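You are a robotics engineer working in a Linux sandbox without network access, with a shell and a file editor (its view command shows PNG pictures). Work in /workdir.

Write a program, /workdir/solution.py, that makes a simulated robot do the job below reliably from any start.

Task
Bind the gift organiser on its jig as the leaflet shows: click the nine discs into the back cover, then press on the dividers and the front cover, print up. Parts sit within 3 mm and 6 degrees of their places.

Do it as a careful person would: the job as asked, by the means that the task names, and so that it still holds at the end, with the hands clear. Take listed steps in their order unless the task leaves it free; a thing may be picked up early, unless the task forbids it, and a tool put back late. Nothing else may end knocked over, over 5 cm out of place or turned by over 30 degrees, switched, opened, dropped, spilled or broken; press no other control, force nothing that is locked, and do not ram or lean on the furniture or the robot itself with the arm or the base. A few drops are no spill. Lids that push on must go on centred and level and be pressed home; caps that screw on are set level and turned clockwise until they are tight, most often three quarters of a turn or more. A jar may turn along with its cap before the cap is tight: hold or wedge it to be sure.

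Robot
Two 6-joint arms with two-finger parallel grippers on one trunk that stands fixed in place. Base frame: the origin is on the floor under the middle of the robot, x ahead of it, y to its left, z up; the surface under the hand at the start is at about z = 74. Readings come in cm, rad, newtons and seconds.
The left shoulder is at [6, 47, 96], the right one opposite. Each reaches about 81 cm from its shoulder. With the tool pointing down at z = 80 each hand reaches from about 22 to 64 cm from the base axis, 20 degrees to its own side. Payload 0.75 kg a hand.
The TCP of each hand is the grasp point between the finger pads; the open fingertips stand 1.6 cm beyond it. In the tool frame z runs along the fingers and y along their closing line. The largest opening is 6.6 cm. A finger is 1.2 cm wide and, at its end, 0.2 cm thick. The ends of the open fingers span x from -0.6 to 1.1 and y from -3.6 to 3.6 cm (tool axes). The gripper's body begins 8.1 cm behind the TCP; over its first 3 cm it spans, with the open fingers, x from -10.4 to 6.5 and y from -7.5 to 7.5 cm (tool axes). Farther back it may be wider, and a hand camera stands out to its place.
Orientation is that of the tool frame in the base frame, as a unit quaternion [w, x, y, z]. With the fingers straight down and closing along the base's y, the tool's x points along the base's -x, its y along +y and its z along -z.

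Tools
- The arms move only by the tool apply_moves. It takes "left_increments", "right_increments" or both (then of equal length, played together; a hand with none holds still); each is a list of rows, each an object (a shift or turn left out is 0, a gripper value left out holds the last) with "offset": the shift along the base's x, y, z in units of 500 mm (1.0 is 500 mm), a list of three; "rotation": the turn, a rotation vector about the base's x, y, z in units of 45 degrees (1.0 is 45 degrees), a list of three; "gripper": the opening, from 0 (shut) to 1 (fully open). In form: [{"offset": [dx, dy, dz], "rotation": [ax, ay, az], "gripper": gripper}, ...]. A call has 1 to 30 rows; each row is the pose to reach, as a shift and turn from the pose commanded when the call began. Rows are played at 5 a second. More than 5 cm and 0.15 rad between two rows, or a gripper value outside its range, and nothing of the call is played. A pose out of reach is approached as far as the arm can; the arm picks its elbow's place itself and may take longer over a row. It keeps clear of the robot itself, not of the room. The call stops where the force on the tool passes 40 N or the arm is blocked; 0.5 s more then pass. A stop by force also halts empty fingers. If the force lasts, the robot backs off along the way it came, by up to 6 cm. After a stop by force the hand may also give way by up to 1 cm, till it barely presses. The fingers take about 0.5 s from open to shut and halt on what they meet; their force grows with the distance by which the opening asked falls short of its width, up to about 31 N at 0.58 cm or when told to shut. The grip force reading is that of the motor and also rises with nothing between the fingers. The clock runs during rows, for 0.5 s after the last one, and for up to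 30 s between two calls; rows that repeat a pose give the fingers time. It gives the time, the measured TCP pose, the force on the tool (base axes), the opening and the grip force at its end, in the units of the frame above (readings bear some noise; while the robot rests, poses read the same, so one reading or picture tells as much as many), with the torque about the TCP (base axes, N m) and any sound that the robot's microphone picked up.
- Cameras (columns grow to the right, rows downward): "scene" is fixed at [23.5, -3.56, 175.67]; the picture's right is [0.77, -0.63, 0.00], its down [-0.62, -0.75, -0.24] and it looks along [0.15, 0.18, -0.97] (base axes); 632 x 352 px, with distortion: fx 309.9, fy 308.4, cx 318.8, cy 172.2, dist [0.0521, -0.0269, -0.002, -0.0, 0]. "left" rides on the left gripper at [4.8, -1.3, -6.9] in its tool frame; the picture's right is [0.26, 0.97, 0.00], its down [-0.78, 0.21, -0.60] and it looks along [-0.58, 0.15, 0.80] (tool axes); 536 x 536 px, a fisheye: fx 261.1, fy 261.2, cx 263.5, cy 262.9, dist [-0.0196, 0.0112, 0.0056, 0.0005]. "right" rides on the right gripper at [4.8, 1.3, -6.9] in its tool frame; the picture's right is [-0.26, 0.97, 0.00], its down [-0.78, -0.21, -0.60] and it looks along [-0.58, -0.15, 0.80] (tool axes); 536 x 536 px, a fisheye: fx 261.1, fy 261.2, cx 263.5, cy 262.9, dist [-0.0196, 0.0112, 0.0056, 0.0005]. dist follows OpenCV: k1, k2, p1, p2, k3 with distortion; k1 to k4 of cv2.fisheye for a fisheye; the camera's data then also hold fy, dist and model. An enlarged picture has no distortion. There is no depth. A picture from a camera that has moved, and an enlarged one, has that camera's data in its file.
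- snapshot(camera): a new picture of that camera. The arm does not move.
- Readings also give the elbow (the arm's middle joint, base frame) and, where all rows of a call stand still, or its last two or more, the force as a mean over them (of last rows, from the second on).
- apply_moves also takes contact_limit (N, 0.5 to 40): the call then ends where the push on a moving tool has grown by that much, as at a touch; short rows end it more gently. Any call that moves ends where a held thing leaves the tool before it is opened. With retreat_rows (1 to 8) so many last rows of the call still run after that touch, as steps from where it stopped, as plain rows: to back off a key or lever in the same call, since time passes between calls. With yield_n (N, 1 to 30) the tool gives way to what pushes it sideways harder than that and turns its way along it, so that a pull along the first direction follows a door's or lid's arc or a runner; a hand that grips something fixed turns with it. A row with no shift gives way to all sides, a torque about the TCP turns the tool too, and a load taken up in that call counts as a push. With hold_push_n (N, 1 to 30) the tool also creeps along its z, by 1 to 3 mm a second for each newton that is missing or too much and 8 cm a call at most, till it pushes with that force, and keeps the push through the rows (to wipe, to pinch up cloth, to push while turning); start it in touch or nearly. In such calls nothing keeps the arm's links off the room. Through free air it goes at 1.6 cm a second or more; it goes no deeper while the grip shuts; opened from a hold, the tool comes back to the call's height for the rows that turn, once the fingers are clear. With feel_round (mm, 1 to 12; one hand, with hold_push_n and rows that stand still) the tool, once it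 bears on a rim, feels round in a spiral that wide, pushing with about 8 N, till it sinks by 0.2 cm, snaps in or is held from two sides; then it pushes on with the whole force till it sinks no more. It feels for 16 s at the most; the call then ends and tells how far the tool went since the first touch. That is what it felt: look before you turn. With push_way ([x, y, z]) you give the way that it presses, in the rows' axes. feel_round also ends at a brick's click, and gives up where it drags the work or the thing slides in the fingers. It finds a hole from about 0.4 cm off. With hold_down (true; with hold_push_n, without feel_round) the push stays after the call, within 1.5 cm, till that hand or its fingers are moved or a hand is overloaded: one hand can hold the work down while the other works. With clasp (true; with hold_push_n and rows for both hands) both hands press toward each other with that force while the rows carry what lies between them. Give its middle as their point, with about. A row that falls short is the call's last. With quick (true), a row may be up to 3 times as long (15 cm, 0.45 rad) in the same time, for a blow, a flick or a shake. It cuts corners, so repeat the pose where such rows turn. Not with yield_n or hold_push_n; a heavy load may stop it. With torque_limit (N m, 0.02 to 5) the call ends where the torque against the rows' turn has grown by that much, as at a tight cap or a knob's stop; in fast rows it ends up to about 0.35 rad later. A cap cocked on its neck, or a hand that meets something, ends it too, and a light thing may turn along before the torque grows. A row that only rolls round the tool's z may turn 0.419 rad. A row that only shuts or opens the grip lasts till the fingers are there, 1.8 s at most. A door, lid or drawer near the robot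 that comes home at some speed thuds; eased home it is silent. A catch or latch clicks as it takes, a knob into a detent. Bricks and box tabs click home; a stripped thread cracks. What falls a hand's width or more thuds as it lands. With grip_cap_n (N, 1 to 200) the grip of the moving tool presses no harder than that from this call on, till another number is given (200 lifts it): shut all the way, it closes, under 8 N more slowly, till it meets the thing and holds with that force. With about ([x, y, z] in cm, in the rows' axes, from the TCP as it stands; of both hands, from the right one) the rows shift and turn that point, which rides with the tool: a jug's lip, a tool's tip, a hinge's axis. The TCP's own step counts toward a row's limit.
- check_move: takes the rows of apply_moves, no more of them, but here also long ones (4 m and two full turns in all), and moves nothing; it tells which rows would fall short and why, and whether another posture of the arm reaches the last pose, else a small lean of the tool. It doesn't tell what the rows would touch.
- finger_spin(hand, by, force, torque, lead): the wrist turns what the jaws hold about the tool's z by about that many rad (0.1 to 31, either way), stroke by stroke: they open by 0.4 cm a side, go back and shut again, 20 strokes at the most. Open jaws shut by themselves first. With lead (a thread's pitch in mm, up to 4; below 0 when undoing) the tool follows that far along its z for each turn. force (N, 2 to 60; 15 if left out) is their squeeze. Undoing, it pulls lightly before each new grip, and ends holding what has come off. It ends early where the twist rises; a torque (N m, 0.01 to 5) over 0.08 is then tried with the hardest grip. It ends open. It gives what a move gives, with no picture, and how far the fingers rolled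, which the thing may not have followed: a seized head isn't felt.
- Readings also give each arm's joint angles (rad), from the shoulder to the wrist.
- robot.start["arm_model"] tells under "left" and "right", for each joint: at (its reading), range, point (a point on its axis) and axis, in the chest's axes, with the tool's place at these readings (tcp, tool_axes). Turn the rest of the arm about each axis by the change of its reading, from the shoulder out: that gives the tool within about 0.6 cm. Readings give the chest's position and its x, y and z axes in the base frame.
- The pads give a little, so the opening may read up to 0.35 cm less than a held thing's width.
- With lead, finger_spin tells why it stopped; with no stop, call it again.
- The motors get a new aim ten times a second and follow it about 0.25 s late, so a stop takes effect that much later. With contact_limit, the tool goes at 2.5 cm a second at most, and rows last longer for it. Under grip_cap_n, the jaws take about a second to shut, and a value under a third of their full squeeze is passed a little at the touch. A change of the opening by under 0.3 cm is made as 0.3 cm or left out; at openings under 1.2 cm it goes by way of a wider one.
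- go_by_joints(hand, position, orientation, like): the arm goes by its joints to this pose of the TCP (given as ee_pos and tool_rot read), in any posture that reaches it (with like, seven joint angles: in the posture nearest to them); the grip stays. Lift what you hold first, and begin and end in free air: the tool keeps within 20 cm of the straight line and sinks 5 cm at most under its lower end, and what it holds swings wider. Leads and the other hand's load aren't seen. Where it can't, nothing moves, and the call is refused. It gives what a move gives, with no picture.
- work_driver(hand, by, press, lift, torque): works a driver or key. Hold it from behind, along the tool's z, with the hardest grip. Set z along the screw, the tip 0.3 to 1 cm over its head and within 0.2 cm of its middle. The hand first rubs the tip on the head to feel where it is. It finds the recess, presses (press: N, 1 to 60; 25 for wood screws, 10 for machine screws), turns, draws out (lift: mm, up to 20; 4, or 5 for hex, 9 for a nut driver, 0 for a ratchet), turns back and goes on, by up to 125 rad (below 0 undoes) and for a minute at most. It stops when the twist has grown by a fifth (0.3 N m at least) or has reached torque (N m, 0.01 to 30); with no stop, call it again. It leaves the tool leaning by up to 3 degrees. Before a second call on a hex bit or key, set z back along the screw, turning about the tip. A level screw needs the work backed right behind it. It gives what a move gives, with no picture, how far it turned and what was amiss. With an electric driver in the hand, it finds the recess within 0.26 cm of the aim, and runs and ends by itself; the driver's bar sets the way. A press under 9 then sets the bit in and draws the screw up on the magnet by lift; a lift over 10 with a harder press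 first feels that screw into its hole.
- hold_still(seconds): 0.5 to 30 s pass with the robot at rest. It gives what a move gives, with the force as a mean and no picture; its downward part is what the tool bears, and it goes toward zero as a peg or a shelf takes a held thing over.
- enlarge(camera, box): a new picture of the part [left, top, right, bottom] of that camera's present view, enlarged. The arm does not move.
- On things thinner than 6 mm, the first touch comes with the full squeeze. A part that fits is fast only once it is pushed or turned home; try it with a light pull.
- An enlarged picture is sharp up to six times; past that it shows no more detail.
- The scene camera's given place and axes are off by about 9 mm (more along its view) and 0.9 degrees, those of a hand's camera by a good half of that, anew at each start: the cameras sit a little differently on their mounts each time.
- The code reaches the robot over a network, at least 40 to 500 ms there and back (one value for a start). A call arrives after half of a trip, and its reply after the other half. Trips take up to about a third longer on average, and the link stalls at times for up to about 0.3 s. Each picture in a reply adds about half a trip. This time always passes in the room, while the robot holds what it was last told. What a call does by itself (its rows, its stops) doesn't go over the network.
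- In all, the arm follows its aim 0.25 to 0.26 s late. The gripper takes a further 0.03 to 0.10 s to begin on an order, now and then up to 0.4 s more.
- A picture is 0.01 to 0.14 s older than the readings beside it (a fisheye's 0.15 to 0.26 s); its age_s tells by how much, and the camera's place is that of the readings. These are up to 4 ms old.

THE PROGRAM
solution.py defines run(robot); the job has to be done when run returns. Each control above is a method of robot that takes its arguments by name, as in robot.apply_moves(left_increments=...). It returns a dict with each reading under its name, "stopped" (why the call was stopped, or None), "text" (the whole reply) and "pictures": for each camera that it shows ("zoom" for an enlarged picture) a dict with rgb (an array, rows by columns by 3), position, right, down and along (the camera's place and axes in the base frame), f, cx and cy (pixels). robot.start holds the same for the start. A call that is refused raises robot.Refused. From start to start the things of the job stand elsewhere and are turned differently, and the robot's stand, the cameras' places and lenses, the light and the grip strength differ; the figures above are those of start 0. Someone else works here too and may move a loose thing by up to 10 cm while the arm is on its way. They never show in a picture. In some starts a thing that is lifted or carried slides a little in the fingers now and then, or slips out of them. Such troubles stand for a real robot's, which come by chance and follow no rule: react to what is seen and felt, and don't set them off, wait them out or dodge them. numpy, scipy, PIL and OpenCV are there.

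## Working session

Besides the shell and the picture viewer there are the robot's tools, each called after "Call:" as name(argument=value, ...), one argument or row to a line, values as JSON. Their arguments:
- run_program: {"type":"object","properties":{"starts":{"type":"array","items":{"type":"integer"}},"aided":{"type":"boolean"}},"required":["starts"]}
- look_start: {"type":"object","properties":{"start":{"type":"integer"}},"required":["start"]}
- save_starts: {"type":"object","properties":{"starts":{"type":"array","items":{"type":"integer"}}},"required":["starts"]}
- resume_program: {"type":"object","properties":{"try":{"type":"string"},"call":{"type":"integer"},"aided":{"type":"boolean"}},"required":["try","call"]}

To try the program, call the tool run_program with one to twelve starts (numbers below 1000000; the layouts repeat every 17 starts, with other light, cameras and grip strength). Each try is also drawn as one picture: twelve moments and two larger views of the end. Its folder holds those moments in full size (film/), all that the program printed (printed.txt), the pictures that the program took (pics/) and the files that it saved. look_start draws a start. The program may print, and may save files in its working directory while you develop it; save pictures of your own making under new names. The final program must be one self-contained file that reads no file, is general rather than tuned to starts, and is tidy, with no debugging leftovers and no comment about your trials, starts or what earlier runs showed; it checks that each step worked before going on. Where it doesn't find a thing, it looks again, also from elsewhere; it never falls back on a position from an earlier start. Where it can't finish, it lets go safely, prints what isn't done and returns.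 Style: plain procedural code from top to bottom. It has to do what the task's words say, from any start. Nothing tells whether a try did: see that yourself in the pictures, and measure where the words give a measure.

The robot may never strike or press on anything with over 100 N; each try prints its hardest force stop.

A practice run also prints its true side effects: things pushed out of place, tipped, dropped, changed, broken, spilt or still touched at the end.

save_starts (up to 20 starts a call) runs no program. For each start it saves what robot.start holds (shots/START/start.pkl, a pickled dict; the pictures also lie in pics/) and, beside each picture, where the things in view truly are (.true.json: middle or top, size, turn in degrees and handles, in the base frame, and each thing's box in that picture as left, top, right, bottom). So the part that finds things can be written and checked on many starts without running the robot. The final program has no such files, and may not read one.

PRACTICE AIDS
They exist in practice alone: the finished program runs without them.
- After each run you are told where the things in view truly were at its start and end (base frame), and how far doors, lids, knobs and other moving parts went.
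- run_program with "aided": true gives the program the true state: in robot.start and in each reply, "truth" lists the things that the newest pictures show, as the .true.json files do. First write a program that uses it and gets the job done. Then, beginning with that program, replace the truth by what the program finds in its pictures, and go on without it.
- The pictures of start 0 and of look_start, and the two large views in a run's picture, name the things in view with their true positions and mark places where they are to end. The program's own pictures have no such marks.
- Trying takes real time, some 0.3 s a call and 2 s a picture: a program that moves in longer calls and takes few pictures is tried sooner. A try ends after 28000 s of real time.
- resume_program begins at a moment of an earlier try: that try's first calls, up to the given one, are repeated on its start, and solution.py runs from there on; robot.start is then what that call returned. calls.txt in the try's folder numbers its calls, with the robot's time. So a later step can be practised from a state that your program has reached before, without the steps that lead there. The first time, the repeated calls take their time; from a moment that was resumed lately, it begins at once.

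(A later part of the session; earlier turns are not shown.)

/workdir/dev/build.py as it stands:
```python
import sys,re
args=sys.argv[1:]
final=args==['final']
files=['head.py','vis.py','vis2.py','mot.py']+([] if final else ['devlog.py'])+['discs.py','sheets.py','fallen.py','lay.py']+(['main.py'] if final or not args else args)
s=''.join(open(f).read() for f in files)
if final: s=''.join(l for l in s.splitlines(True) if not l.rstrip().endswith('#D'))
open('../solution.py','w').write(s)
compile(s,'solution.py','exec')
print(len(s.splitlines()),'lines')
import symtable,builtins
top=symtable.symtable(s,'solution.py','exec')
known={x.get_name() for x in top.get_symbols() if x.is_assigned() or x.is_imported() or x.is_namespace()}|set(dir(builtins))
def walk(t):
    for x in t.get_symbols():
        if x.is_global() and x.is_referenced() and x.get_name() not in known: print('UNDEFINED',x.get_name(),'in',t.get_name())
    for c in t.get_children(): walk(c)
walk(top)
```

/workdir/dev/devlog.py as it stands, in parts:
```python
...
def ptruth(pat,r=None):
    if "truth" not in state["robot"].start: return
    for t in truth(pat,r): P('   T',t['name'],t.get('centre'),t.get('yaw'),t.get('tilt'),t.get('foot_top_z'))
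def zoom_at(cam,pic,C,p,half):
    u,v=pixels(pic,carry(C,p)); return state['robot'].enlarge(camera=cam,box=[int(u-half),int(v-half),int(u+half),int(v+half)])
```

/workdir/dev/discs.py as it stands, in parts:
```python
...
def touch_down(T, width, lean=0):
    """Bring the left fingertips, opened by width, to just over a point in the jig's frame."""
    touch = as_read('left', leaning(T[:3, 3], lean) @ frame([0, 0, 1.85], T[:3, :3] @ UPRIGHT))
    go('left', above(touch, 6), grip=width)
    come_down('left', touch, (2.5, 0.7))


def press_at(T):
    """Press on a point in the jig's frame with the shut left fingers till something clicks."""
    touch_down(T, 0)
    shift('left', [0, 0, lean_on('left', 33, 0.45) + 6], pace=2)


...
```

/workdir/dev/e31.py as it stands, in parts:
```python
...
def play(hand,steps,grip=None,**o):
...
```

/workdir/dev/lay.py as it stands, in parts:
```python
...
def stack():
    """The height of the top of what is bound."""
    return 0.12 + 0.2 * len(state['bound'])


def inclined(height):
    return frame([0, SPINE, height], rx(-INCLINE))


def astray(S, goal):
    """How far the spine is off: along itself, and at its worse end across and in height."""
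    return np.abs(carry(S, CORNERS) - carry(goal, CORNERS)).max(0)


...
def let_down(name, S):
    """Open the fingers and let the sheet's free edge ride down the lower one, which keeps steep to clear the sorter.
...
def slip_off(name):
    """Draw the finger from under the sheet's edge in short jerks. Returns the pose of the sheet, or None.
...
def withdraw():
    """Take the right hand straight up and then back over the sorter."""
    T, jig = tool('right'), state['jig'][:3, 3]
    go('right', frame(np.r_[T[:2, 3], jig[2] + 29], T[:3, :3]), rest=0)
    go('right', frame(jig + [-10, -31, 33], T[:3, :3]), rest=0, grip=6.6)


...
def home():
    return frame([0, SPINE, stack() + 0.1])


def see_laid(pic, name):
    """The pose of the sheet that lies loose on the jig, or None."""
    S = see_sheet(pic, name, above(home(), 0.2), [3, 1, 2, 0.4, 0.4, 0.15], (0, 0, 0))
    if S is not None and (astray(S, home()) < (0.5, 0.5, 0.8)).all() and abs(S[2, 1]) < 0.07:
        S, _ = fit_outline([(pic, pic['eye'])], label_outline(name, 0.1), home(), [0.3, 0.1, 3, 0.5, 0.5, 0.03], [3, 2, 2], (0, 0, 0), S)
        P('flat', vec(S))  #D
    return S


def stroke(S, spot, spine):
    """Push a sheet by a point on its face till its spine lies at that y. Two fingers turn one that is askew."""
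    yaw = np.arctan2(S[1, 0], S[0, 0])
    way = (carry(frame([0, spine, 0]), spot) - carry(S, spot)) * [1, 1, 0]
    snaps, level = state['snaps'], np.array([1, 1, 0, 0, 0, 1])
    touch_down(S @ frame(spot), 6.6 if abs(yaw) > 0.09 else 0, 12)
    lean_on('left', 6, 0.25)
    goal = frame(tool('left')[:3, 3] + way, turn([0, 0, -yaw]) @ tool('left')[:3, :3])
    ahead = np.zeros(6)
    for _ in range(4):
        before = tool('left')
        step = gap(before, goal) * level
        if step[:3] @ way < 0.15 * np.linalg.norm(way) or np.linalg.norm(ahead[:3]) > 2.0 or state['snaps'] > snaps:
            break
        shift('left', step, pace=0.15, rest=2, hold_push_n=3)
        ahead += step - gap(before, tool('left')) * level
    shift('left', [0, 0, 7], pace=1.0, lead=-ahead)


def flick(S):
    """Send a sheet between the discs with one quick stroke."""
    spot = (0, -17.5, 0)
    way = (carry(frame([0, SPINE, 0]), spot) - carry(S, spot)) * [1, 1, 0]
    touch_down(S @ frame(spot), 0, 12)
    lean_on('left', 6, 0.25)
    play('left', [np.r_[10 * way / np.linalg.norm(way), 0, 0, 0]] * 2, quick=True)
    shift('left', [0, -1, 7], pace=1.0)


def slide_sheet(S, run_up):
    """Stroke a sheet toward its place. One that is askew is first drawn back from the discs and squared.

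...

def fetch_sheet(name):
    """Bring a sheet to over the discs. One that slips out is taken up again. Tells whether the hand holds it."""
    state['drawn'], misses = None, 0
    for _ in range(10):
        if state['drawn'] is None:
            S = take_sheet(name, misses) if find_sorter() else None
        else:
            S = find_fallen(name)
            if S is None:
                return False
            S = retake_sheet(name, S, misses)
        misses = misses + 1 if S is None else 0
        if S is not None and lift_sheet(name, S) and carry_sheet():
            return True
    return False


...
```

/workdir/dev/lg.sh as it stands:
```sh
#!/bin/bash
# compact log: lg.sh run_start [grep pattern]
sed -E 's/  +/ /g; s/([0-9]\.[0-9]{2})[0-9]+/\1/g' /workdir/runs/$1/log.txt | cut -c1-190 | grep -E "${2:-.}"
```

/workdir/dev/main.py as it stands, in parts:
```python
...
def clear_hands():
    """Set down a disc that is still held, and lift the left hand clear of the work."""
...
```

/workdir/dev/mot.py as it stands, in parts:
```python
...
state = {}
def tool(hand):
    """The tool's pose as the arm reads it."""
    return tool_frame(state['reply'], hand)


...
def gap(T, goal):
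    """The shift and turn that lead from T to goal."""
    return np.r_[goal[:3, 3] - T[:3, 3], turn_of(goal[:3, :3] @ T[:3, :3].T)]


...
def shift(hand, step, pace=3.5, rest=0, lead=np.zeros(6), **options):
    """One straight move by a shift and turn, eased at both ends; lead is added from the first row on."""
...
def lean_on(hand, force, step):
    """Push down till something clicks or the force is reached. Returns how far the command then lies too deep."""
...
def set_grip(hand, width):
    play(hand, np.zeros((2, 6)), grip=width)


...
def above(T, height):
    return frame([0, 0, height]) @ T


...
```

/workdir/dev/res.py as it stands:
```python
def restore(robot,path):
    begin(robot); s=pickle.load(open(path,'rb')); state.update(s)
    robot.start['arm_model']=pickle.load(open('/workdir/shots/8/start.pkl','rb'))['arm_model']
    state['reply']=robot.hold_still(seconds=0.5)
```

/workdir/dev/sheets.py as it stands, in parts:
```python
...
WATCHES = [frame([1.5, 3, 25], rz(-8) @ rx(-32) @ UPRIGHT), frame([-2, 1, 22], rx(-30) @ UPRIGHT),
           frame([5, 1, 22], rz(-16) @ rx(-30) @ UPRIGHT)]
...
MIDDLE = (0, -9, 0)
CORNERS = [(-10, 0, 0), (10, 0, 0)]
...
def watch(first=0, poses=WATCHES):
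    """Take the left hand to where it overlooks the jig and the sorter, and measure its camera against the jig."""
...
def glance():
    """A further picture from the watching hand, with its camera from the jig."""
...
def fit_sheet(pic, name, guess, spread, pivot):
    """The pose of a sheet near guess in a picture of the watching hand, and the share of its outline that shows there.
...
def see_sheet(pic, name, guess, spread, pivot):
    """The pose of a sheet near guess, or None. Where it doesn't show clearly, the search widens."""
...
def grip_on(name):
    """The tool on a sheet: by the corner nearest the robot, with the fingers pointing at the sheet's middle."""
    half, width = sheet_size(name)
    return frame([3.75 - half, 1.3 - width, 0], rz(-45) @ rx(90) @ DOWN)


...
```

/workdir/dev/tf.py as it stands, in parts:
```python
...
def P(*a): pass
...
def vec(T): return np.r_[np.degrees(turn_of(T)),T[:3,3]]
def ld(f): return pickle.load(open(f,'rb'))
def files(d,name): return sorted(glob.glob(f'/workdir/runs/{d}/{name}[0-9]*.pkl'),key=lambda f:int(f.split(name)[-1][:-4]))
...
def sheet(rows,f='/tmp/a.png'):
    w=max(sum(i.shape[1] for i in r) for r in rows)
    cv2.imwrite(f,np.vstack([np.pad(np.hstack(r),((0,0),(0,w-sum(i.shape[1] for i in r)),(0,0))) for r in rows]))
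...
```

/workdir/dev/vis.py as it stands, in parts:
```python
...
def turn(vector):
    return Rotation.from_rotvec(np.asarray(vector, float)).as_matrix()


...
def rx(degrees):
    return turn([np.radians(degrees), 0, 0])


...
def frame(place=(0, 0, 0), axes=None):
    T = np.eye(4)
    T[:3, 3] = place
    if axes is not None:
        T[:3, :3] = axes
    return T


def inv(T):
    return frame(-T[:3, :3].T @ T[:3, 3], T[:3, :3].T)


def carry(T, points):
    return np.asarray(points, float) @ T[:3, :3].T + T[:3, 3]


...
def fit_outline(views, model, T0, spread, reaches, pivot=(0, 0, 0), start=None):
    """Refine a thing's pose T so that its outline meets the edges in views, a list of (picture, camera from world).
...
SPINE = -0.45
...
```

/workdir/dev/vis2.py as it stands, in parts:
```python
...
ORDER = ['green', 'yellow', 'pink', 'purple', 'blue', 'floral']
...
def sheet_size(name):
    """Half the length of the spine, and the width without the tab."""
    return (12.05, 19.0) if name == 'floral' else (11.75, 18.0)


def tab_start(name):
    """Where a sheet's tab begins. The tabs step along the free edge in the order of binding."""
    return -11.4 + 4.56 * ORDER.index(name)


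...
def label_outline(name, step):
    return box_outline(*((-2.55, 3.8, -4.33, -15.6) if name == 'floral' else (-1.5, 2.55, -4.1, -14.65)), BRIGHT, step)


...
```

```bash
cd /workdir/dev; cat > lays.py <<'E'
import sys,glob,re,numpy as np
def nums(s): return [float(x) for x in re.findall(r'-?\d+\.?\d*(?:e-?\d+)?',s)]
rows=[]
for run in sys.argv[2:]:
  for d in sorted(glob.glob(f'/workdir/runs/{run}_start*')):
    txt=open(d+'/log.txt').read()
    for part in txt.split('===== ')[1:]:
        name=part.split()[0]
        if '\nlaid' not in part or not re.match(sys.argv[1],name): continue
        a,b=part.split('\nlaid',1)
        ih=nums([l for l in a.split('\n') if l.startswith('in hand')][-1])
        S=nums([l for l in a.split('\n') if l.startswith('sheet '+name)][-1])[:6]
        laid=nums(b.split('\n')[0])
        fits=[nums(l) for l in b.split('\n')[1:5] if l.startswith('sheet '+name)]
        f=max(fits,key=lambda v:v[6])
        rows.append((name,d.split('/')[-1].replace('_start',' '),ih,S,laid,f))
for name,d,ih,S,laid,f in sorted(rows,key=lambda r:(r[0],r[5][4])):
    print('%-6s %-8s hand %5.2f %5.2f %5.2f %4.1f° set %3.0f° %5.2f %5.2f %4.2f arm %5.2f %5.2f %5.2f -> %3.0f° %2.0f° %5.2f %5.2f %4.1f %.2f'%(name,d,*ih[:3],ih[5],S[0],*S[3:6],*laid[3:6],f[0],f[2],*f[3:7]))
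E
python3 lays.py 'blue|floral|purple' 049 048
```

```text
blue   049 205  hand  0.14 -0.04  0.26  1.2° set -58°  0.03 -0.38 1.24 arm -0.03  0.11 -0.09 -> -21° -4°  0.06 -1.90  1.0 0.94
blue   049 211  hand  0.28 -0.03 -0.07 -4.4° set -58° -0.08 -0.47 1.28 arm  0.10  0.23 -0.25 -> -21° -2° -0.01 -1.78  1.1 0.94
blue   048 8    hand  0.06 -0.15  0.46 -1.2° set -58° -0.02 -0.44 1.41 arm  0.43  0.01 -0.10 -> -19° -2° -0.19 -1.66  1.0 0.95
blue   049 201  hand -0.03 -0.36 -0.09 -2.7° set -58° -0.09 -0.41 0.78 arm -0.01  0.27 -0.21 -> -20° -2° -0.10 -1.39  0.9 0.95
blue   048 11   hand  0.42 -0.21  0.12 -0.4° set -58° -0.05 -0.53 1.24 arm  0.09  0.20 -0.04 -> -19° -3° -0.01 -1.12  0.9 0.91
blue   049 209  hand  0.89 -0.03  0.42 -1.2° set -58°  0.02 -0.54 0.88 arm  0.09  0.16 -0.06 -> -18° -1°  0.04 -0.91  1.0 0.92
blue   049 208  hand -0.36 -0.21  0.23 -1.9° set -58° -0.02 -0.45 1.27 arm -0.19  0.41 -0.26 ->   0° -0° -0.02 -0.49  1.0 0.94
blue   049 202  hand  0.22 -0.11  0.42  0.6° set -58° -0.00 -0.41 1.31 arm  0.12  0.05 -0.12 ->   0° -0° -0.03 -0.46  1.0 0.93
blue   049 207  hand  0.44 -0.08  0.34 -1.6° set -58° -0.02 -0.15 1.36 arm  0.09  0.02 -0.06 ->   0° -0° -0.01 -0.43  1.1 0.95
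blue   048 10   hand -0.59  0.00  0.38 -1.3° set -58° -0.01 -0.49 1.20 arm -0.06  0.24 -0.08 ->   0°  0° -0.01 -0.38  1.1 0.94
blue   049 203  hand -0.33  0.35  0.48 -1.9° set -58° -0.06 -0.32 1.19 arm -0.13  0.05 -0.19 ->   1°  1°  0.00 -0.36  1.4 0.90
blue   049 210  hand -0.65  0.09  0.31 -1.6° set -58°  0.03 -0.49 1.34 arm  0.19  0.23 -0.11 ->   1°  0°  0.07 -0.29  1.5 0.88
blue   049 206  hand  0.44  0.34  0.12 -1.0° set -58°  0.07 -0.45 1.40 arm  0.03 -0.02  0.09 ->   1°  0°  0.02 -0.27  1.4 0.90
blue   048 9    hand -0.57  0.20 -0.09 -3.3° set -58°  0.01 -0.31 1.30 arm -0.24  0.24 -0.07 ->   1°  0°  0.04 -0.22  1.5 0.90
blue   049 204  hand  0.02 -0.69  0.26 -3.2° set -58° -0.03 -0.37 1.20 arm -0.00 -0.06 -0.01 ->  -5° -0° -0.22 -0.20  0.8 0.54
floral 049 201  hand -0.07  0.18  0.23 -1.5° set -58° -0.06 -0.27 1.58 arm -0.05  0.24 -0.38 ->  -3°  1° -0.21 -2.74  1.1 0.76
floral 048 11   hand  0.52 -0.10  0.33 -1.1° set -58°  0.07 -0.63 1.08 arm -0.06  0.33 -0.30 -> -20° -1° -0.03 -0.73  1.0 0.73
floral 049 208  hand -0.37  0.05  0.67 -2.3° set -58°  0.02 -0.43 1.07 arm -0.49  0.07 -0.59 ->  -0° -0°  0.02 -0.48  1.2 0.83
floral 049 210  hand -0.75  0.41  0.50 -2.6° set -58°  0.00 -0.66 1.58 arm -0.29  0.32 -0.29 ->  -1°  0°  0.01 -0.48  1.1 0.83
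floral 048 10   hand -1.01 -0.07 -0.00  0.5° set -58°  0.09 -0.49 1.52 arm -0.45  0.11 -0.08 ->  -0°  0°  0.02 -0.45  1.2 0.80
floral 048 9    hand -0.28 -0.15  0.34 -0.7° set -58° -0.06 -0.49 1.31 arm  0.05  0.43 -0.23 ->  -1° -0°  0.01 -0.43  1.2 0.82
floral 048 8    hand -0.13 -0.26  0.18 -2.7° set -58° -0.02 -0.36 1.51 arm -0.05  0.30 -0.22 ->  -0°  0°  0.03 -0.40  1.2 0.79
floral 049 202  hand  0.24  0.05  0.67  1.3° set -59° -0.07 -0.75 0.96 arm  0.06  0.53 -0.40 -> -19° -0°  0.03 -0.24  1.0 0.70
floral 049 209  hand  0.97  0.27  0.35  1.6° set -58°  0.05 -0.46 1.53 arm  0.06  0.12  0.01 -> -17° -0°  0.04 -0.13  1.2 0.70
floral 049 205  hand  0.20  0.11  0.41  1.7° set -58° -0.00 -0.27 1.36 arm  0.05  0.09 -0.14 -> -15°  0° -0.02 -0.08  1.4 0.64
floral 049 203  hand -0.19  0.57  0.44 -1.1° set -59° -0.08 -0.68 1.50 arm  0.05  0.31 -0.42 -> -15° -1°  0.00 -0.04  1.4 0.74
floral 049 206  hand  0.53  0.45  0.28 -0.7° set -58°  0.03 -0.48 1.35 arm -0.06  0.17 -0.23 -> -15°  0°  0.02  0.02  1.4 0.75
floral 049 207  hand  0.50  0.29  0.61 -0.7° set -58° -0.01 -0.47 1.53 arm  0.11  0.19 -0.33 -> -14°  0°  0.01  0.04  1.5 0.80
floral 049 211  hand  0.35  0.51  0.30 -0.1° set -58°  0.02 -0.55 1.35 arm -0.19  0.26 -0.33 -> -16° -0°  0.02  0.06  1.5 0.71
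purple 049 210  hand -0.83 -0.02  0.15 -0.5° set -57° -0.02 -0.26 1.15 arm -0.02  0.35  0.04 ->   0° -0° -0.01 -0.42  1.0 0.85
purple 048 9    hand -0.13 -0.34 -0.04  0.2° set -57°  0.05 -0.34 1.06 arm -0.08  0.36 -0.20 ->   0°  1°  0.01 -0.40  0.9 0.94
purple 049 201  hand  0.12 -0.26  0.20 -0.6° set -58° -0.09 -0.36 0.69 arm -0.45  0.55 -0.36 -> -18° -0°  0.02 -0.37  0.7 0.94
purple 049 205  hand  0.13 -0.38  0.47  1.2° set -57°  0.05 -0.31 0.68 arm  0.17 -0.05  0.17 ->   1°  0° -0.02 -0.33  1.4 0.86
purple 048 10   hand -0.56 -0.49  0.23 -1.1° set -59° -0.02 -0.86 0.58 arm -0.17  0.34 -0.20 ->   2° -2°  0.03 -0.31  1.6 0.97
purple 049 202  hand -0.02 -0.56  0.22 -0.0° set -58°  0.02 -0.52 1.13 arm  0.25  0.10 -0.01 -> -13° -1° -0.05 -0.26  1.1 0.93
purple 049 203  hand -0.39 -0.14  0.07 -1.2° set -58° -0.07 -0.54 1.01 arm  0.02  0.13 -0.23 ->   1°  0°  0.00 -0.26  1.5 0.85
purple 049 206  hand  0.30 -0.15 -0.03 -0.1° set -57°  0.07 -0.27 1.18 arm  0.05  0.16 -0.14 ->   1° -0°  0.06 -0.22  1.4 0.89
purple 049 211  hand  0.39 -0.23 -0.58  0.5° set -59°  0.04 -0.79 0.80 arm -0.15  0.31 -0.13 -> -15° -1° -0.01 -0.21  1.1 0.92
purple 049 207  hand  0.36 -0.26  0.25 -1.4° set -58°  0.02 -0.59 1.03 arm  0.20  0.17 -0.13 ->   1°  0°  0.06 -0.20  1.5 0.88
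purple 049 204  hand  0.34 -0.69 -0.39  2.2° set -58°  0.04 -0.34 0.63 arm  0.40 -0.23  0.29 ->   1° -0°  0.05 -0.19  1.5 0.87
purple 048 8    hand  0.02 -0.50  0.35 -0.8° set -57° -0.00 -0.26 1.09 arm  0.08  0.02 -0.10 ->   1° -1° -0.02 -0.19  1.5 0.88
purple 049 208  hand -0.22 -0.35  0.61 -1.0° set -58° -0.06 -0.50 0.52 arm -0.20  0.28 -0.11 ->   1° -1°  0.05 -0.13  1.5 0.86
purple 049 209  hand  0.65 -0.35  0.18  1.4° set -58°  0.09 -0.30 0.83 arm -0.02  0.24 -0.08 -> -14° -0°  0.07 -0.11  1.2 0.93
purple 048 11   hand  0.35 -0.25  0.02 -0.3° set -58°  0.07 -0.42 0.73 arm -0.16  0.40 -0.46 -> -14° -1°  0.05 -0.07  1.4 0.94
```

```bash
cd /workdir/dev; cat > /tmp/v1.py <<'E'
import os; os.chdir('/workdir/dev')
exec(open('tf.py').read().split("if __name__")[0])
ims=[]
for d in ('049_start204','049_start205'):
    xs=[x for x in map(ld,files(d,'sheet')) if x[3]=='blue']
    k=max(i for i,x in enumerate(xs) if x[2][2,1]<-0.7)
    pics=[]
    for x in xs[k+1:]:
        if not any(np.array_equal(x[0]['rgb'],p['rgb']) for p in pics): pics.append(x[0])
    r=[]
    for pic in pics[:2]:
        im=np.ascontiguousarray(pic['rgb'][...,::-1])
        r.append(cv2.resize(np.uint8(255*(im[0:250,120:430]/255)**0.7),None,fx=2.2,fy=2.2,interpolation=cv2.INTER_CUBIC))
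    ims.append(r)
sheet(ims)
E
python3 /tmp/v1.py
```

```text
(no output)
```

View /tmp/a.png

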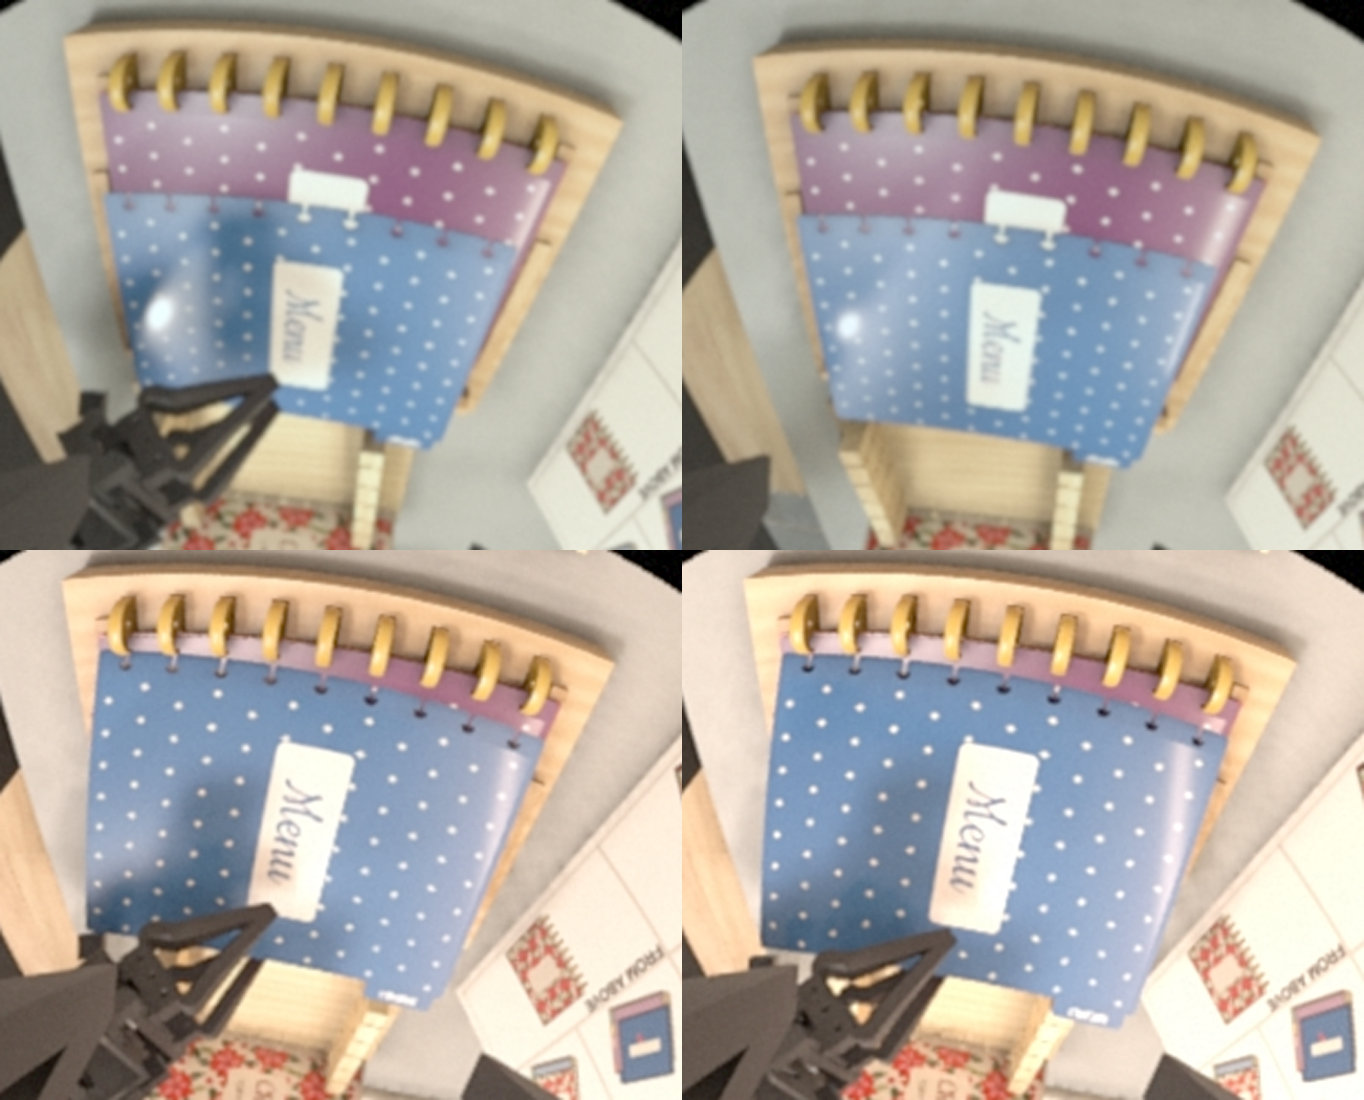

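```bash
cd /workdir/dev; python3 - <<'E'
s=open('lay.py').read()
a=s.index('def see_laid'); b=s.index('def fetch_sheet')
new='''def see_laid(pic, name):
    """The pose of the sheet that lies loose on the jig, be it near its place or out over the fence, or None."""
    for guess in (above(home(), 0.2), frame([0, -7, 0]) @ home() @ frame(axes=rx(-4))):
        S = see_sheet(pic, name, guess, [3, 1, 2, 0.4, 0.4, 0.15], (0, 0, 0))
        if S is not None:
            break
    if S is not None and (astray(S, home()) < (0.5, 0.5, 0.8)).all() and abs(S[2, 1]) < 0.07:
        S, _ = fit_outline([(pic, pic['eye'])], label_outline(name, 0.1), home(), [0.3, 0.1, 3, 0.5, 0.5, 0.03], [3, 2, 2], (0, 0, 0), S)
        P('flat', vec(S))  #D
    return S


def stroke(S, spot, spine):
    """Push a sheet by a point on its face till its spine lies at that y. Two fingers turn one that is askew."""
    yaw = np.arctan2(S[1, 0], S[0, 0])
    way = (carry(frame([-np.clip(S[0, 3] / 2, -0.3, 0.3), spine, 0]), spot) - carry(S, spot)) * [1, 1, 0]
    snaps, level = state['snaps'], np.array([1, 1, 0, 0, 0, 1])
    touch_down(S @ frame(spot), 6.6 if abs(yaw) > (0.09 if spine > SPINE else 0.05) else 0, 12)
    lean_on('left', 6, 0.25)
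    goal = frame(tool('left')[:3, 3] + way, turn([0, 0, -yaw]) @ tool('left')[:3, :3])
    ahead = np.zeros(6)
    for _ in range(4):
        before = tool('left')
        step = gap(before, goal) * level
        if step[:3] @ way < 0.15 * np.linalg.norm(way) or np.linalg.norm(ahead[:3]) > 2.0 or state['snaps'] > snaps:
            break
        shift('left', step, pace=0.15, rest=2, hold_push_n=3)
        ahead += step - gap(before, tool('left')) * level
    shift('left', [0, 0, 7], pace=1.0, lead=-ahead)


def flick(S):
    """Send a sheet between the discs with one quick stroke."""
    spot = (0, -17.5, 0)
    way = (carry(frame([0, SPINE, 0]), spot) - carry(S, spot)) * [1, 1, 0]
    touch_down(S @ frame(spot), 0, 12)
    lean_on('left', 6, 0.25)
    play('left', [np.r_[10 * way / np.linalg.norm(way), 0, 0, 0]] * 2, quick=True)
    shift('left', [0, -1, 7], pace=1.0)


def slide_sheet(S, run_up, vain):
    """Stroke a sheet toward its place, or back from the discs to square it. Returns the way it took.

    A spine that has left the discs may catch on the sheet below; a run-up carries it over.
    vain: the way of a stroke that has just failed to move the sheet, or None."""
    spine = carry(S, CORNERS)[:, 1]
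    square = abs(S[0, 3]) < 0.38 and np.ptp(spine) < 1.8 and spine.max() < 0.1 and S[1, 3] > -4
    between = spine.max() > -1.3
    if square and run_up and S[1, 3] < -2.4 and np.ptp(spine) < 1.1 and vain != 'flick':
        flick(S)
        return 'flick'
    if (vain == 'back' and S[1, 3] > -2.4) or (vain != 'forth' and square and (between or not run_up)):
        stroke(S, (0, -10.5 if between else -16.5, 0), SPINE + 0.3)
        return 'forth'
    stroke(S, (0, max(-12, -15 - S[1, 3]), 0), -3.6 if run_up else -2.8)
    return 'back'


def press_on(name, S):
    """Square the laid sheet with the discs and press it home. Tells whether it clicked."""
    snaps, presses, unseen, way, before = state['snaps'], 0, 0, None, home()
    for attempt in range(36):
        unseen = unseen + 1 if S is None else 0
        if presses == 5 or unseen == 5:
            break
        if S is not None:
            if way != 'press' and (astray(S, home())[:2] < min(0.2 + 0.02 * attempt, 0.4)).all():
                press_at(S @ frame([1.3, -2.75, 0]))
                way, presses = 'press', presses + 1
            else:
                way = slide_sheet(S, attempt % 10 > 1, way if astray(S, before)[:2].max() < 0.15 else None)
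            before = S
            P('way', way)  #D
            ptruth(name)  #D
            if state['snaps'] > snaps:
                return True
        pic = watch(attempt % len(WATCHES) if S is None else 0)
        S = pic and see_laid(pic, name)
    return False


'''
open('lay.py','w').write(s[:a]+new+s[b:])
E
cat res.py devlog.py; cat e27.py
cat > /tmp/v1.py <<'E'
import os; os.chdir('/workdir/dev')
exec(open('tf.py').read().split("if __name__")[0])
d='049_start204'
state.update(ld(files(d,'state')[-1])); print(files(d,'state')[-1],state['bound'])
xs=[x for x in map(ld,files(d,'sheet')) if x[3]=='blue']
k=max(i for i,x in enumerate(xs) if x[2][2,1]<-0.7)
pics=[]
for x in xs[k+1:]:
    if not any(np.array_equal(x[0]['rgb'],p['rgb']) for p in pics): pics.append(x[0])
for pic in pics:
    t=time.time(); S=see_laid(pic,'blue'); print(None if S is None else vec(S),time.time()-t)
E
python3 /tmp/v1.py; grep -n "67[0-9]\.\|68[0-9]\." ../runs/049_start204/calls.txt
```

```text
def restore(robot,path):
    begin(robot); s=pickle.load(open(path,'rb')); state.update(s)
    robot.start['arm_model']=pickle.load(open('/workdir/shots/8/start.pkl','rb'))['arm_model']
    state['reply']=robot.hold_still(seconds=0.5)

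import pickle
np.set_printoptions(precision=2, suppress=True, linewidth=170)
LOGF=open('log.txt','w'); NCALL=[0]
def P(*a): print(*a,file=LOGF,flush=True)
CALLS=[]
def LOG(hand,steps,grip,options,r,asked,moved):
    CALLS.append((hand,asked,moved,r[hand+'_contact_force']))
    extra=[l for l in r['text'].split('\n') if not l.startswith(('clock','left','right','chest','truth'))]
    P('  ',r['clock'],hand[0],np.array(steps[-1])[:3],len(steps),'' if grip is None else 'g%.1f'%np.atleast_1d(grip)[-1],options or '','p',np.array(r[hand+'_ee_pos']),'F',r[hand+'_contact_force'],'w',r[hand+'_width'],r[hand+'_gripper_force'],' | '.join(extra)[:300])
def vec(T): return np.r_[np.degrees(turn_of(T)),T[:3,3]]
SAVED={}
def save(name,obj):
    n=SAVED[name]=SAVED.get(name,-1)+1
    strip=lambda o: {k:v for k,v in o.items() if k!='float'} if isinstance(o,dict) else o
    pickle.dump(tuple(map(strip,obj)) if isinstance(obj,tuple) else obj,open('%s%d.pkl'%(name,n),'wb'))
def save_state(name='state'): save(name,{k:v for k,v in state.items() if k not in('robot','reply')})
def truth(pat,r=None):
    r=r or state['robot'].snapshot(camera='scene')
    return [t for t in r.get('truth',[]) if any(p in t['name'] for p in pat.split('|'))]
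def ptruth(pat,r=None):
    if "truth" not in state["robot"].start: return
    for t in truth(pat,r): P('   T',t['name'],t.get('centre'),t.get('yaw'),t.get('tilt'),t.get('foot_top_z'))
def zoom_at(cam,pic,C,p,half):
    u,v=pixels(pic,carry(C,p)); return state['robot'].enlarge(camera=cam,box=[int(u-half),int(v-half),int(u+half),int(v+half)])

def run(robot):
    restore(robot,'/workdir/runs/032_start178/state14.pkl')
    state['slots']={}
    S=see_laid(watch(),'floral'); print(vec(S))
    for n in range(12):
        slide_sheet(S,True)
        S=see_laid(watch(),'floral'); print('AFTER',n,vec(S),vec(state['watched'])[3:])
        if S[1,3]>-1.2:
            stroke(S,(0,-12,0),-2.6)
            S=see_laid(watch(),'floral'); print('BACK',n,vec(S),vec(state['watched'])[3:])
/workdir/runs/049_start204/state13.pkl ['green', 'yellow', 'pink', 'purple']
[-3.57 -0.1   1.51 -0.55 -6.58  0.99] 2.2214772701263428
[-3.47 -0.17  1.47 -0.56 -6.58  0.98] 2.126620292663574
[-3.41 -0.16  1.57 -0.58 -6.57  0.98] 1.9993832111358643
[-2.56 -0.13  1.46 -0.52 -6.57  0.87] 2.2189552783966064
[-3.43 -0.16  1.48 -0.56 -6.58  0.98] 2.1397204399108887
506:506 671.1 s apply_moves
507:507 671.2 s snapshot
508:508 672.9 s apply_moves
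509:509 677.6 s apply_moves
510:510 677.7 s snapshot
511:511 683.1 s apply_moves
512:512 685.1 s apply_moves
513:513 686.4 s apply_moves
514:514 686.5 s snapshot
```

```bash
cd /workdir/dev
for r in 200:green 204:blue 205:blue 211:blue 201:blue; do s=${r%:*}; n=${r#*:}; t=$(./lg.sh 049_start$s | sed -n "/===== $n/,\$p" | grep -m1 ' g1.0 ' | awk '{print $1}'); echo $r $t $(grep " $t s" ../runs/049_start$s/calls.txt); done
cat > e33.py <<'E'
def resume_at(run,name):
    k=9+ORDER.index(name)
    restore(state_robot[0],'/workdir/runs/%s/state%d.pkl'%(run,k))
    state['slots']={k:n for k,n in state['slots'].items() if n!=name}
    state['grip']=grip_on(name); state['drawn']=0
state_robot=[]
def run(robot):
    state_robot.append(robot)
    name='blue'
    resume_at('049_start204',name)
    pic=watch()
    S=see_sheet(pic,name,inclined(1.2),[2,2,2,.5,.5,.5],(0,0,0)); print('set',vec(S))
    let_down(name,S)
    S=slip_off(name); print('laid',S is not None and vec(S))
    withdraw()
    print(press_on(name,S))
    clear_hands()
E
python3 build.py main.py res.py e33.py
```

```text
200:green 409.6 301 409.6 s apply_moves
204:blue 672.9 508 672.9 s apply_moves
205:blue 822.2 466 822.2 s apply_moves
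211:blue 677.6 487 677.6 s apply_moves
201:blue 721.6 511 721.6 s apply_moves
1635 lines
```

Call:
resume_program(
  try="049_start204",
  call=507,
  aided=true,
)

```text
start 204: the program ran to its end; ended at 706 s after 21 calls; force stops 0; side effects: none; picture: runs/050_start204/film.png
truly, at the start (base frame, cm): gold binding disc middle [38.1, 44.1, 76.3], turned -86.0 degrees; gold binding disc middle [38.5, 38.9, 76.3], turned -86.0 degrees; gold binding disc middle [38.8, 33.7, 76.3], turned -86.0 degrees; gold binding disc middle [45.1, 44.6, 76.3], turned -86.0 degrees; gold binding disc middle [45.4, 39.4, 76.3], turned -86.0 degrees; gold binding disc middle [45.8, 34.2, 76.3], turned -86.0 degrees; gold binding disc middle [52.1, 45.1, 76.3], turned -86.0 degrees; gold binding disc middle [52.4, 39.9, 76.3], turned -86.0 degrees; gold binding disc middle [52.8, 34.7, 76.3], turned -86.0 degrees; green budget divider middle [43.6, -14.5, 84.7], turned 97.0 degrees; yellow gifts divider middle [42.5, -5.6, 84.7], turned 97.0 degrees; pink cards divider middle [44.0, -17.5, 84.7], turned 97.0 degrees; purple party divider middle [42.9, -8.6, 84.7], turned 97.0 degrees; blue menu divider middle [43.3, -11.5, 84.7], turned 97.0 degrees; floral front cover middle [44.4, -20.6, 84.7], turned -83.0 degrees; disc holder middle [45.4, 39.4, 74.8], turned -86.0 degrees
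truly, at the end (base frame, cm): gold binding disc middle [49.5, 22.9, 77.2], turned -90.0 degrees; gold binding disc middle [41.9, 22.9, 77.2], turned -90.0 degrees; gold binding disc middle [34.3, 22.9, 77.2], turned -90.0 degrees; gold binding disc middle [52.0, 22.9, 77.2], turned -90.0 degrees; gold binding disc middle [44.4, 22.9, 77.2], turned -90.0 degrees; gold binding disc middle [36.8, 22.9, 77.2], turned -89.0 degrees; gold binding disc middle [54.6, 22.9, 77.2], turned -90.0 degrees; gold binding disc middle [47.0, 22.9, 77.2], turned -89.0 degrees; gold binding disc middle [39.3, 22.9, 77.2], turned -90.0 degrees; green budget divider middle [44.4, 12.9, 76.8], turned -90.0 degrees; yellow gifts divider middle [44.4, 12.9, 77.0], turned -90.0 degrees; pink cards divider middle [44.4, 12.9, 77.2], turned -90.0 degrees; purple party divider middle [44.4, 12.9, 77.4], turned -90.0 degrees; blue menu divider middle [44.6, 12.8, 77.6], turned -89.0 degrees; floral front cover middle [44.5, -20.6, 84.7], turned -83.0 degrees; red check back cover middle [44.4, 12.9, 76.7], turned -90.0 degrees
set [-58.33  -0.28   0.12  -0.03  -0.46   1.19]
laid [-0.24  0.    0.58 -0.02 -0.49  1.03]
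True
```

```bash
cd /workdir/dev; ./lg.sh 050_start204 | cut -c1-150
```

```text
 673.7 l [-0.93 0.34 -1.27] 4 g6.6 p [ 45.94 25.61 100.88] F [17.4, -4.1, 2.0] w 6.56 0.2 
watch [-0.31 -0.73 0.07 0.07 0.04 -0.07] 0.42
sheet blue [-58.33 -0.28 0.12 -0.03 -0.46 1.19] 0.76 [-0.33 -0.29 -0.03 -0.03 0. -0.01]
 676.0 r [0. 0. 0.] 2 g1.0 p [36.67 13.07 91.82] F [1.1, 5.2, 2.7] w 1.02 0.0 
 680.8 r [ 6.51 -7.14 -7.62] 21 g3.8 p [43.21 5.97 84.48] F [1.6, 2.8, 3.4] w 3.81 0.0 
laid [-0.32 0.05 0.27 -0.1 0.04 -0.03]
glance [ 0.01 -0. -0.01 0. 0.01 0. ]
sheet blue [ 0.34 0.3 0.47 -0. -0.37 1.28] 0.90 [ 0.34 0.3 0.47 -0. 0.08 0.16]
sheet blue [ 0.31 0.31 0.48 -0. -0.38 1.27] 0.90 [12.31 0.25 0.51 -0. 0.04 0.16]
sheet blue [ 0.29 0.3 0.47 -0. -0.38 1.27] 0.90 [20.29 0.22 0.52 -0. 0.02 0.16]
sheet blue [ 0.33 0.3 0.48 -0. -0.38 1.27] 0.91 [ 0.33 0.3 0.48 -0. 0.07 0.05]
flat [-0.24 0. 0.58 -0.02 -0.49 1.03]
 685.4 r [ 0.28 0.51 23.51] 8 p [ 43.7 6.81 107.73] F [-9.6, -19.9, -6.5] w 3.81 0.1 
 687.3 r [ -9.55 -15.61 3.62] 7 g6.6 p [ 34.26 -8.58 110.73] F [5.6, 10.6, 1.6] w 6.59 0.0 
 689.5 l [ 0. -6.37 -16.78] 8 g0.0 p [45.07 19.59 85.23] F [-13.2, 9.9, 0.7] w 0.0 25.8 
 691.2 l [ 0.5 -0.09 -3.62] 6 p [45.65 19.24 81.68] F [-7.3, 4.5, 3.8] w 0.0 25.9 
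 692.6 l [ 0.03 -0.03 -1.6 ] 4 p [45.96 19.03 80.34] F [1.7, -1.4, 4.0] w 0.0 26.0 
 694.0 l [ 0. 0. -0.45] 4 p [45.98 19.05 79.89] F [2.2, -1.7, 4.4] w 0.0 25.8 
 695.3 l [ 0. 0. -0.45] 4 p [46. 19.05 79.35] F [1.6, -0.7, 4.6] w 0.0 25.9 
 696.7 l [ 0. 0. -0.45] 4 p [46.05 19.01 79.26] F [1.3, -0.4, 11.2] w 0.0 25.4 
 698.1 l [ 0. 0. -0.45] 4 p [46.1 18.99 79.23] F [0.5, -0.3, 18.6] w 0.0 26.2 
 699.4 l [ 0. 0. -0.45] 4 p [46.14 18.99 79.21] F [-3.2, 1.4, 20.6] w 0.0 25.9 
 700.8 l [ 0. 0. -0.45] 4 p [46.14 18.99 79.16] F [-9.6, 6.3, 28.1] w 0.0 25.9 heard: snap
 702.1 l [0. 0. 7.52] 4 p [45.34 19.63 82.66] F [-1.5, 1.4, -7.1] w 0.0 25.6 
way press
 T blue menu divider [44.6, 12.8, 77.6] -89.0 0 [77.5, 77.6]
 704.2 l [ 0.05 0.06 17.34] 6 p [ 46.28 19.09 100.27] F [-4.5, 2.6, -7.1] w 0.0 26.2 
 705.6 l [0. 0. 0.] 2 g6.6 p [ 46.4 19.05 100.44] F [12.6, -9.5, 1.4] w 6.59 0.0 
```

```bash
cd /workdir/dev; cat > flats.py <<'E'
import sys,glob,re,numpy as np
def nums(s): return [float(x) for x in re.findall(r'-?\d+\.?\d*(?:e-?\d+)?',s)]
rows=[]
for run in sys.argv[1:]:
  for d in sorted(glob.glob(f'/workdir/runs/{run}_start*')):
    txt=open(d+'/log.txt').read()
    for part in txt.split('===== ')[1:]:
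        name=part.split()[0]
        fl=[l for l in part.split('\n') if l.startswith('flat')]
        if not fl or 'snap' not in part: continue
        v=nums(fl[-1]); rows.append((abs(v[3]+9.5*np.radians(v[2])),d.split('/')[-1],name,v))
for r in sorted(rows)[-14:]: print('%.2f'%r[0],*r[1:])
A=np.array([r[3] for r in rows]); print(len(A),A.mean(0).round(2),A.std(0).round(2))
E
python3 flats.py 049 048 042; ls ../runs/049_start201 | grep -v pkl; cat ../runs/049_start201/printed.txt
```

```text
0.10 042_start197 purple [0.09, 0.0, -0.6, 0.0, -0.49, 0.82]
0.10 049_start201 blue [-0.06, 0.0, -0.48, -0.02, -0.42, 1.03]
0.10 048_start11 blue [0.09, 0.0, 0.3, 0.05, -0.45, 1.02]
0.10 042_start193 yellow [-0.17, 0.0, -0.31, -0.05, -0.48, 0.43]
0.10 048_start9 purple [0.15, 0.0, 0.44, 0.03, -0.45, 0.82]
0.11 049_start211 yellow [-0.12, 0.0, -0.58, -0.01, -0.49, 0.43]
0.11 049_start210 blue [0.04, 0.0, 0.49, 0.03, -0.49, 1.02]
0.11 049_start205 pink [0.05, 0.0, -0.37, -0.05, -0.5, 0.63]
0.11 049_start211 blue [-0.12, 0.0, -0.51, -0.03, -0.41, 1.03]
0.12 048_start8 purple [0.13, 0.0, -0.68, -0.01, -0.48, 0.82]
0.12 042_start190 blue [-0.09, 0.0, 0.69, 0.01, -0.48, 1.03]
0.14 049_start201 yellow [-0.15, 0.0, -0.9, 0.01, -0.5, 0.43]
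0.14 049_start202 purple [-0.06, 0.0, -0.54, -0.05, -0.47, 0.83]
0.15 049_start203 pink [-0.18, 0.0, -0.61, -0.05, -0.45, 0.63]
146 [-0.1   0.   -0.12 -0.   -0.48  0.71] [0.14 0.   0.34 0.03 0.04 0.34]
calls.txt
film
film.png
log.txt
pics
printed.txt
solution.py
Done: nine discs, five dividers and the front cover clicked home.
```

```bash
cd /workdir/dev; python3 - <<'E'
s=open('lay.py').read()
s=s.replace('''def astray(S, goal):
    """How far the spine is off: along itself, and at its worse end across and in height."""
    return np.abs(carry(S, CORNERS) - carry(goal, CORNERS)).max(0)''','''def astray(S, goal, points=CORNERS):
    """How far a sheet is off along each axis, at the worst of these points."""
    return np.abs(carry(S, points) - carry(goal, points)).max(0)''')
s=s.replace("(astray(S, home())[:2] < min(0.2 + 0.02 * attempt, 0.4)).all()","astray(S, home(), CORNERS + [MIDDLE])[:2].max() < min(0.2 + 0.015 * attempt, 0.4)")
open('lay.py','w').write(s)
E
cat > e34.py <<'E'
def resume_at(robot,run,name):
    k=9+ORDER.index(name)
    restore(robot,'/workdir/runs/%s/state%d.pkl'%(run,k))
    state['slots']={k:n for k,n in state['slots'].items() if n!=name}
    state['grip']=grip_on(name); state['drawn']=0
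def ladder_looks(name, S):
    grip = grip_on(name)
    start = tool('right') @ inv(state['grip']) @ grip
    width = sheet_size(name)[1] + (name == ORDER[0])
    slide = np.clip(tab_start(name) + 5.4, 0, 6.5)
    hinge = carry(S, [grip[0, 3], 0, 0])
    steep = np.degrees(np.arctan2(-S[2, 1], S[1, 1]))
    def slope(degrees): return rx(-degrees) @ [0, -1, 0]
    def jaws(u): return min(1.0 + 14 * u, 3.8)
    def pose(u):
        lean = steep + (74 - steep) * u
        foot = hinge + u * (np.array([hinge[0], SPINE, stack() + 0.2]) - hinge)
        rests = foot + width * slope(steep + (13 - steep) * u) + [slide * min(u / 0.55, 1), 0, 0]
        on_finger = (width + grip[1, 3] + 1.7) * (1 - u ** 2)
        place = rests + (1.7 - on_finger) * slope(lean) + jaws(u) / 2 * (rx(-lean) @ [0, 0, 1])
        return frame(start[:3, 3] + place - carry(S, grip[:3, 3]), rx(steep - lean) @ start[:3, :3])
    set_grip('right', jaws(0))
    Q=S; u0=0
    for u1 in (0.2,0.4,0.55,0.65,0.75,0.85,0.95):
        st=np.arange(u0+0.05,u1+0.01,0.05)
        now=tool('right')
        play('right',[gap(pose(u0),pose(u)) for u in np.r_[st,u1]],grip=[jaws(u) for u in st])
        pic=glance()
        Q,sh=fit_sheet(pic,name,Q@frame(axes=rx(45*(u1-u0))),[4,2,3,.4,.6,.4],(0,0,0))
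        print(u1,'nominal %.1f'%(steep+(13-steep)*u1),vec(Q),round(sh,2),'arm',gap(pose(u1),tool('right'))[:3])
        zoom_at('left',pic,pic['eye'],carry(Q,[-2,-18,0]),40)
        u0=u1
def run(robot):
    name='blue'
    resume_at(robot,'049_start205',name)
    pic=watch()
    S=see_sheet(pic,name,inclined(1.2),[2,2,2,.5,.5,.5],(0,0,0)); print('set',vec(S))
    ladder_looks(name,S)
E
python3 build.py main.py res.py e34.py
```

```text
1656 lines
```

Call:
resume_program(
  try="049_start205",
  call=465,
  aided=true,
)

```text
start 205: the program ran to its end; ended at 850 s after 25 calls; force stops 0; side effects: none; picture: runs/051_start205/film.png
truly, at the start (base frame, cm): gold binding disc middle [38.1, 42.9, 76.3], turned -88.0 degrees; gold binding disc middle [38.3, 37.7, 76.3], turned -88.0 degrees; gold binding disc middle [38.5, 32.5, 76.3], turned -88.0 degrees; gold binding disc middle [45.1, 43.1, 76.3], turned -88.0 degrees; gold binding disc middle [45.3, 37.9, 76.3], turned -88.0 degrees; gold binding disc middle [45.5, 32.7, 76.3], turned -88.0 degrees; gold binding disc middle [52.1, 43.4, 76.3], turned -88.0 degrees; gold binding disc middle [52.3, 38.2, 76.3], turned -88.0 degrees; gold binding disc middle [52.5, 33.0, 76.3], turned -88.0 degrees; green budget divider middle [42.8, -15.2, 84.7], turned 83.0 degrees; yellow gifts divider middle [43.9, -6.3, 84.7], turned 83.0 degrees; pink cards divider middle [42.4, -18.2, 84.7], turned 83.0 degrees; purple party divider middle [43.5, -9.2, 84.7], turned 83.0 degrees; blue menu divider middle [43.1, -12.2, 84.7], turned 83.0 degrees; floral front cover middle [42.0, -21.2, 84.7], turned -97.0 degrees; disc holder middle [45.3, 37.9, 74.8], turned -88.0 degrees
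truly, at the end (base frame, cm): gold binding disc middle [49.5, 22.8, 77.2], turned -91.0 degrees; gold binding disc middle [41.9, 22.8, 77.2], turned -90.0 degrees; gold binding disc middle [34.3, 22.8, 77.2], turned -90.0 degrees; gold binding disc middle [52.1, 22.8, 77.2], turned -90.0 degrees; gold binding disc middle [44.4, 22.8, 77.2], turned -91.0 degrees; gold binding disc middle [36.8, 22.8, 77.2], turned -89.0 degrees; gold binding disc middle [54.6, 22.8, 77.2], turned -90.0 degrees; gold binding disc middle [47.0, 22.8, 77.2], turned -90.0 degrees; gold binding disc middle [39.4, 22.8, 77.2], turned -89.0 degrees; green budget divider middle [44.4, 12.8, 76.8], turned -90.0 degrees; yellow gifts divider middle [44.4, 12.8, 77.0], turned -90.0 degrees; pink cards divider middle [44.4, 12.8, 77.2], turned -90.0 degrees; purple party divider middle [44.5, 12.8, 77.4], turned -90.0 degrees; blue menu divider middle [44.5, 12.8, 77.6], turned -89.0 degrees; floral front cover middle [42.4, -21.9, 84.7], turned -95.0 degrees; red check back cover middle [44.4, 12.8, 76.7], turned -90.0 degrees
set [-57.64  -0.28   0.01   0.02  -0.46   1.09]
0.2 nominal 48.7 [-47.09  -0.26  -0.31   0.03  -0.42   0.73] 0.84 arm [-0.22 -0.43 -0.2 ]
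0.4 nominal 39.8 [-37.76  -0.63  -0.17   0.03  -0.4    0.74] 0.86 arm [-0.03 -0.47 -0.23]
0.55 nominal 33.1 [-31.63  -0.45   0.62   0.02  -0.45   0.85] 0.92 arm [-0.16 -0.39  0.15]
0.65 nominal 28.6 [-26.76  -0.29   0.37   0.02  -0.38   0.91] 0.94 arm [-0.09 -0.26  0.05]
0.75 nominal 24.2 [-20.38  -0.5    0.01   0.01  -0.3    0.94] 0.96 arm [-0.1  -0.44 -0.25]
0.85 nominal 19.7 [ 0.26 -0.21  0.5  -0.01 -0.54  1.  ] 0.92 arm [ 0.04 -0.6  -0.25]
0.95 nominal 15.2 [ 0.85  0.6   0.41  0.02 -0.4   1.31] 0.92 arm [-0.04 -0.66 -0.14]
```

```bash
cd /workdir/dev; python3 lays.py 'green|yellow|pink' 049 048 | awk '{print $1,$3,$6,$8,"|",$11,$12,$13,"|",$19,$20,$22,$23}' | column -t | awk 'NR%1==0' | pr -2 -t -w 150; python3 lays.py 'blue' 042 | cut -c1-130
```

```text
bash: column: command not found
Traceback (most recent call last):
  File "/workdir/dev/lays.py", line 11, in <module>
    ih=nums([l for l in a.split('\n') if l.startswith('in hand')][-1])
            ~~~~~~~~~~~~~~~~~~~~~~~~~~~~~~~~~~~~~~~~~~~~~~~~~~~~~^^^^
IndexError: list index out of range
```

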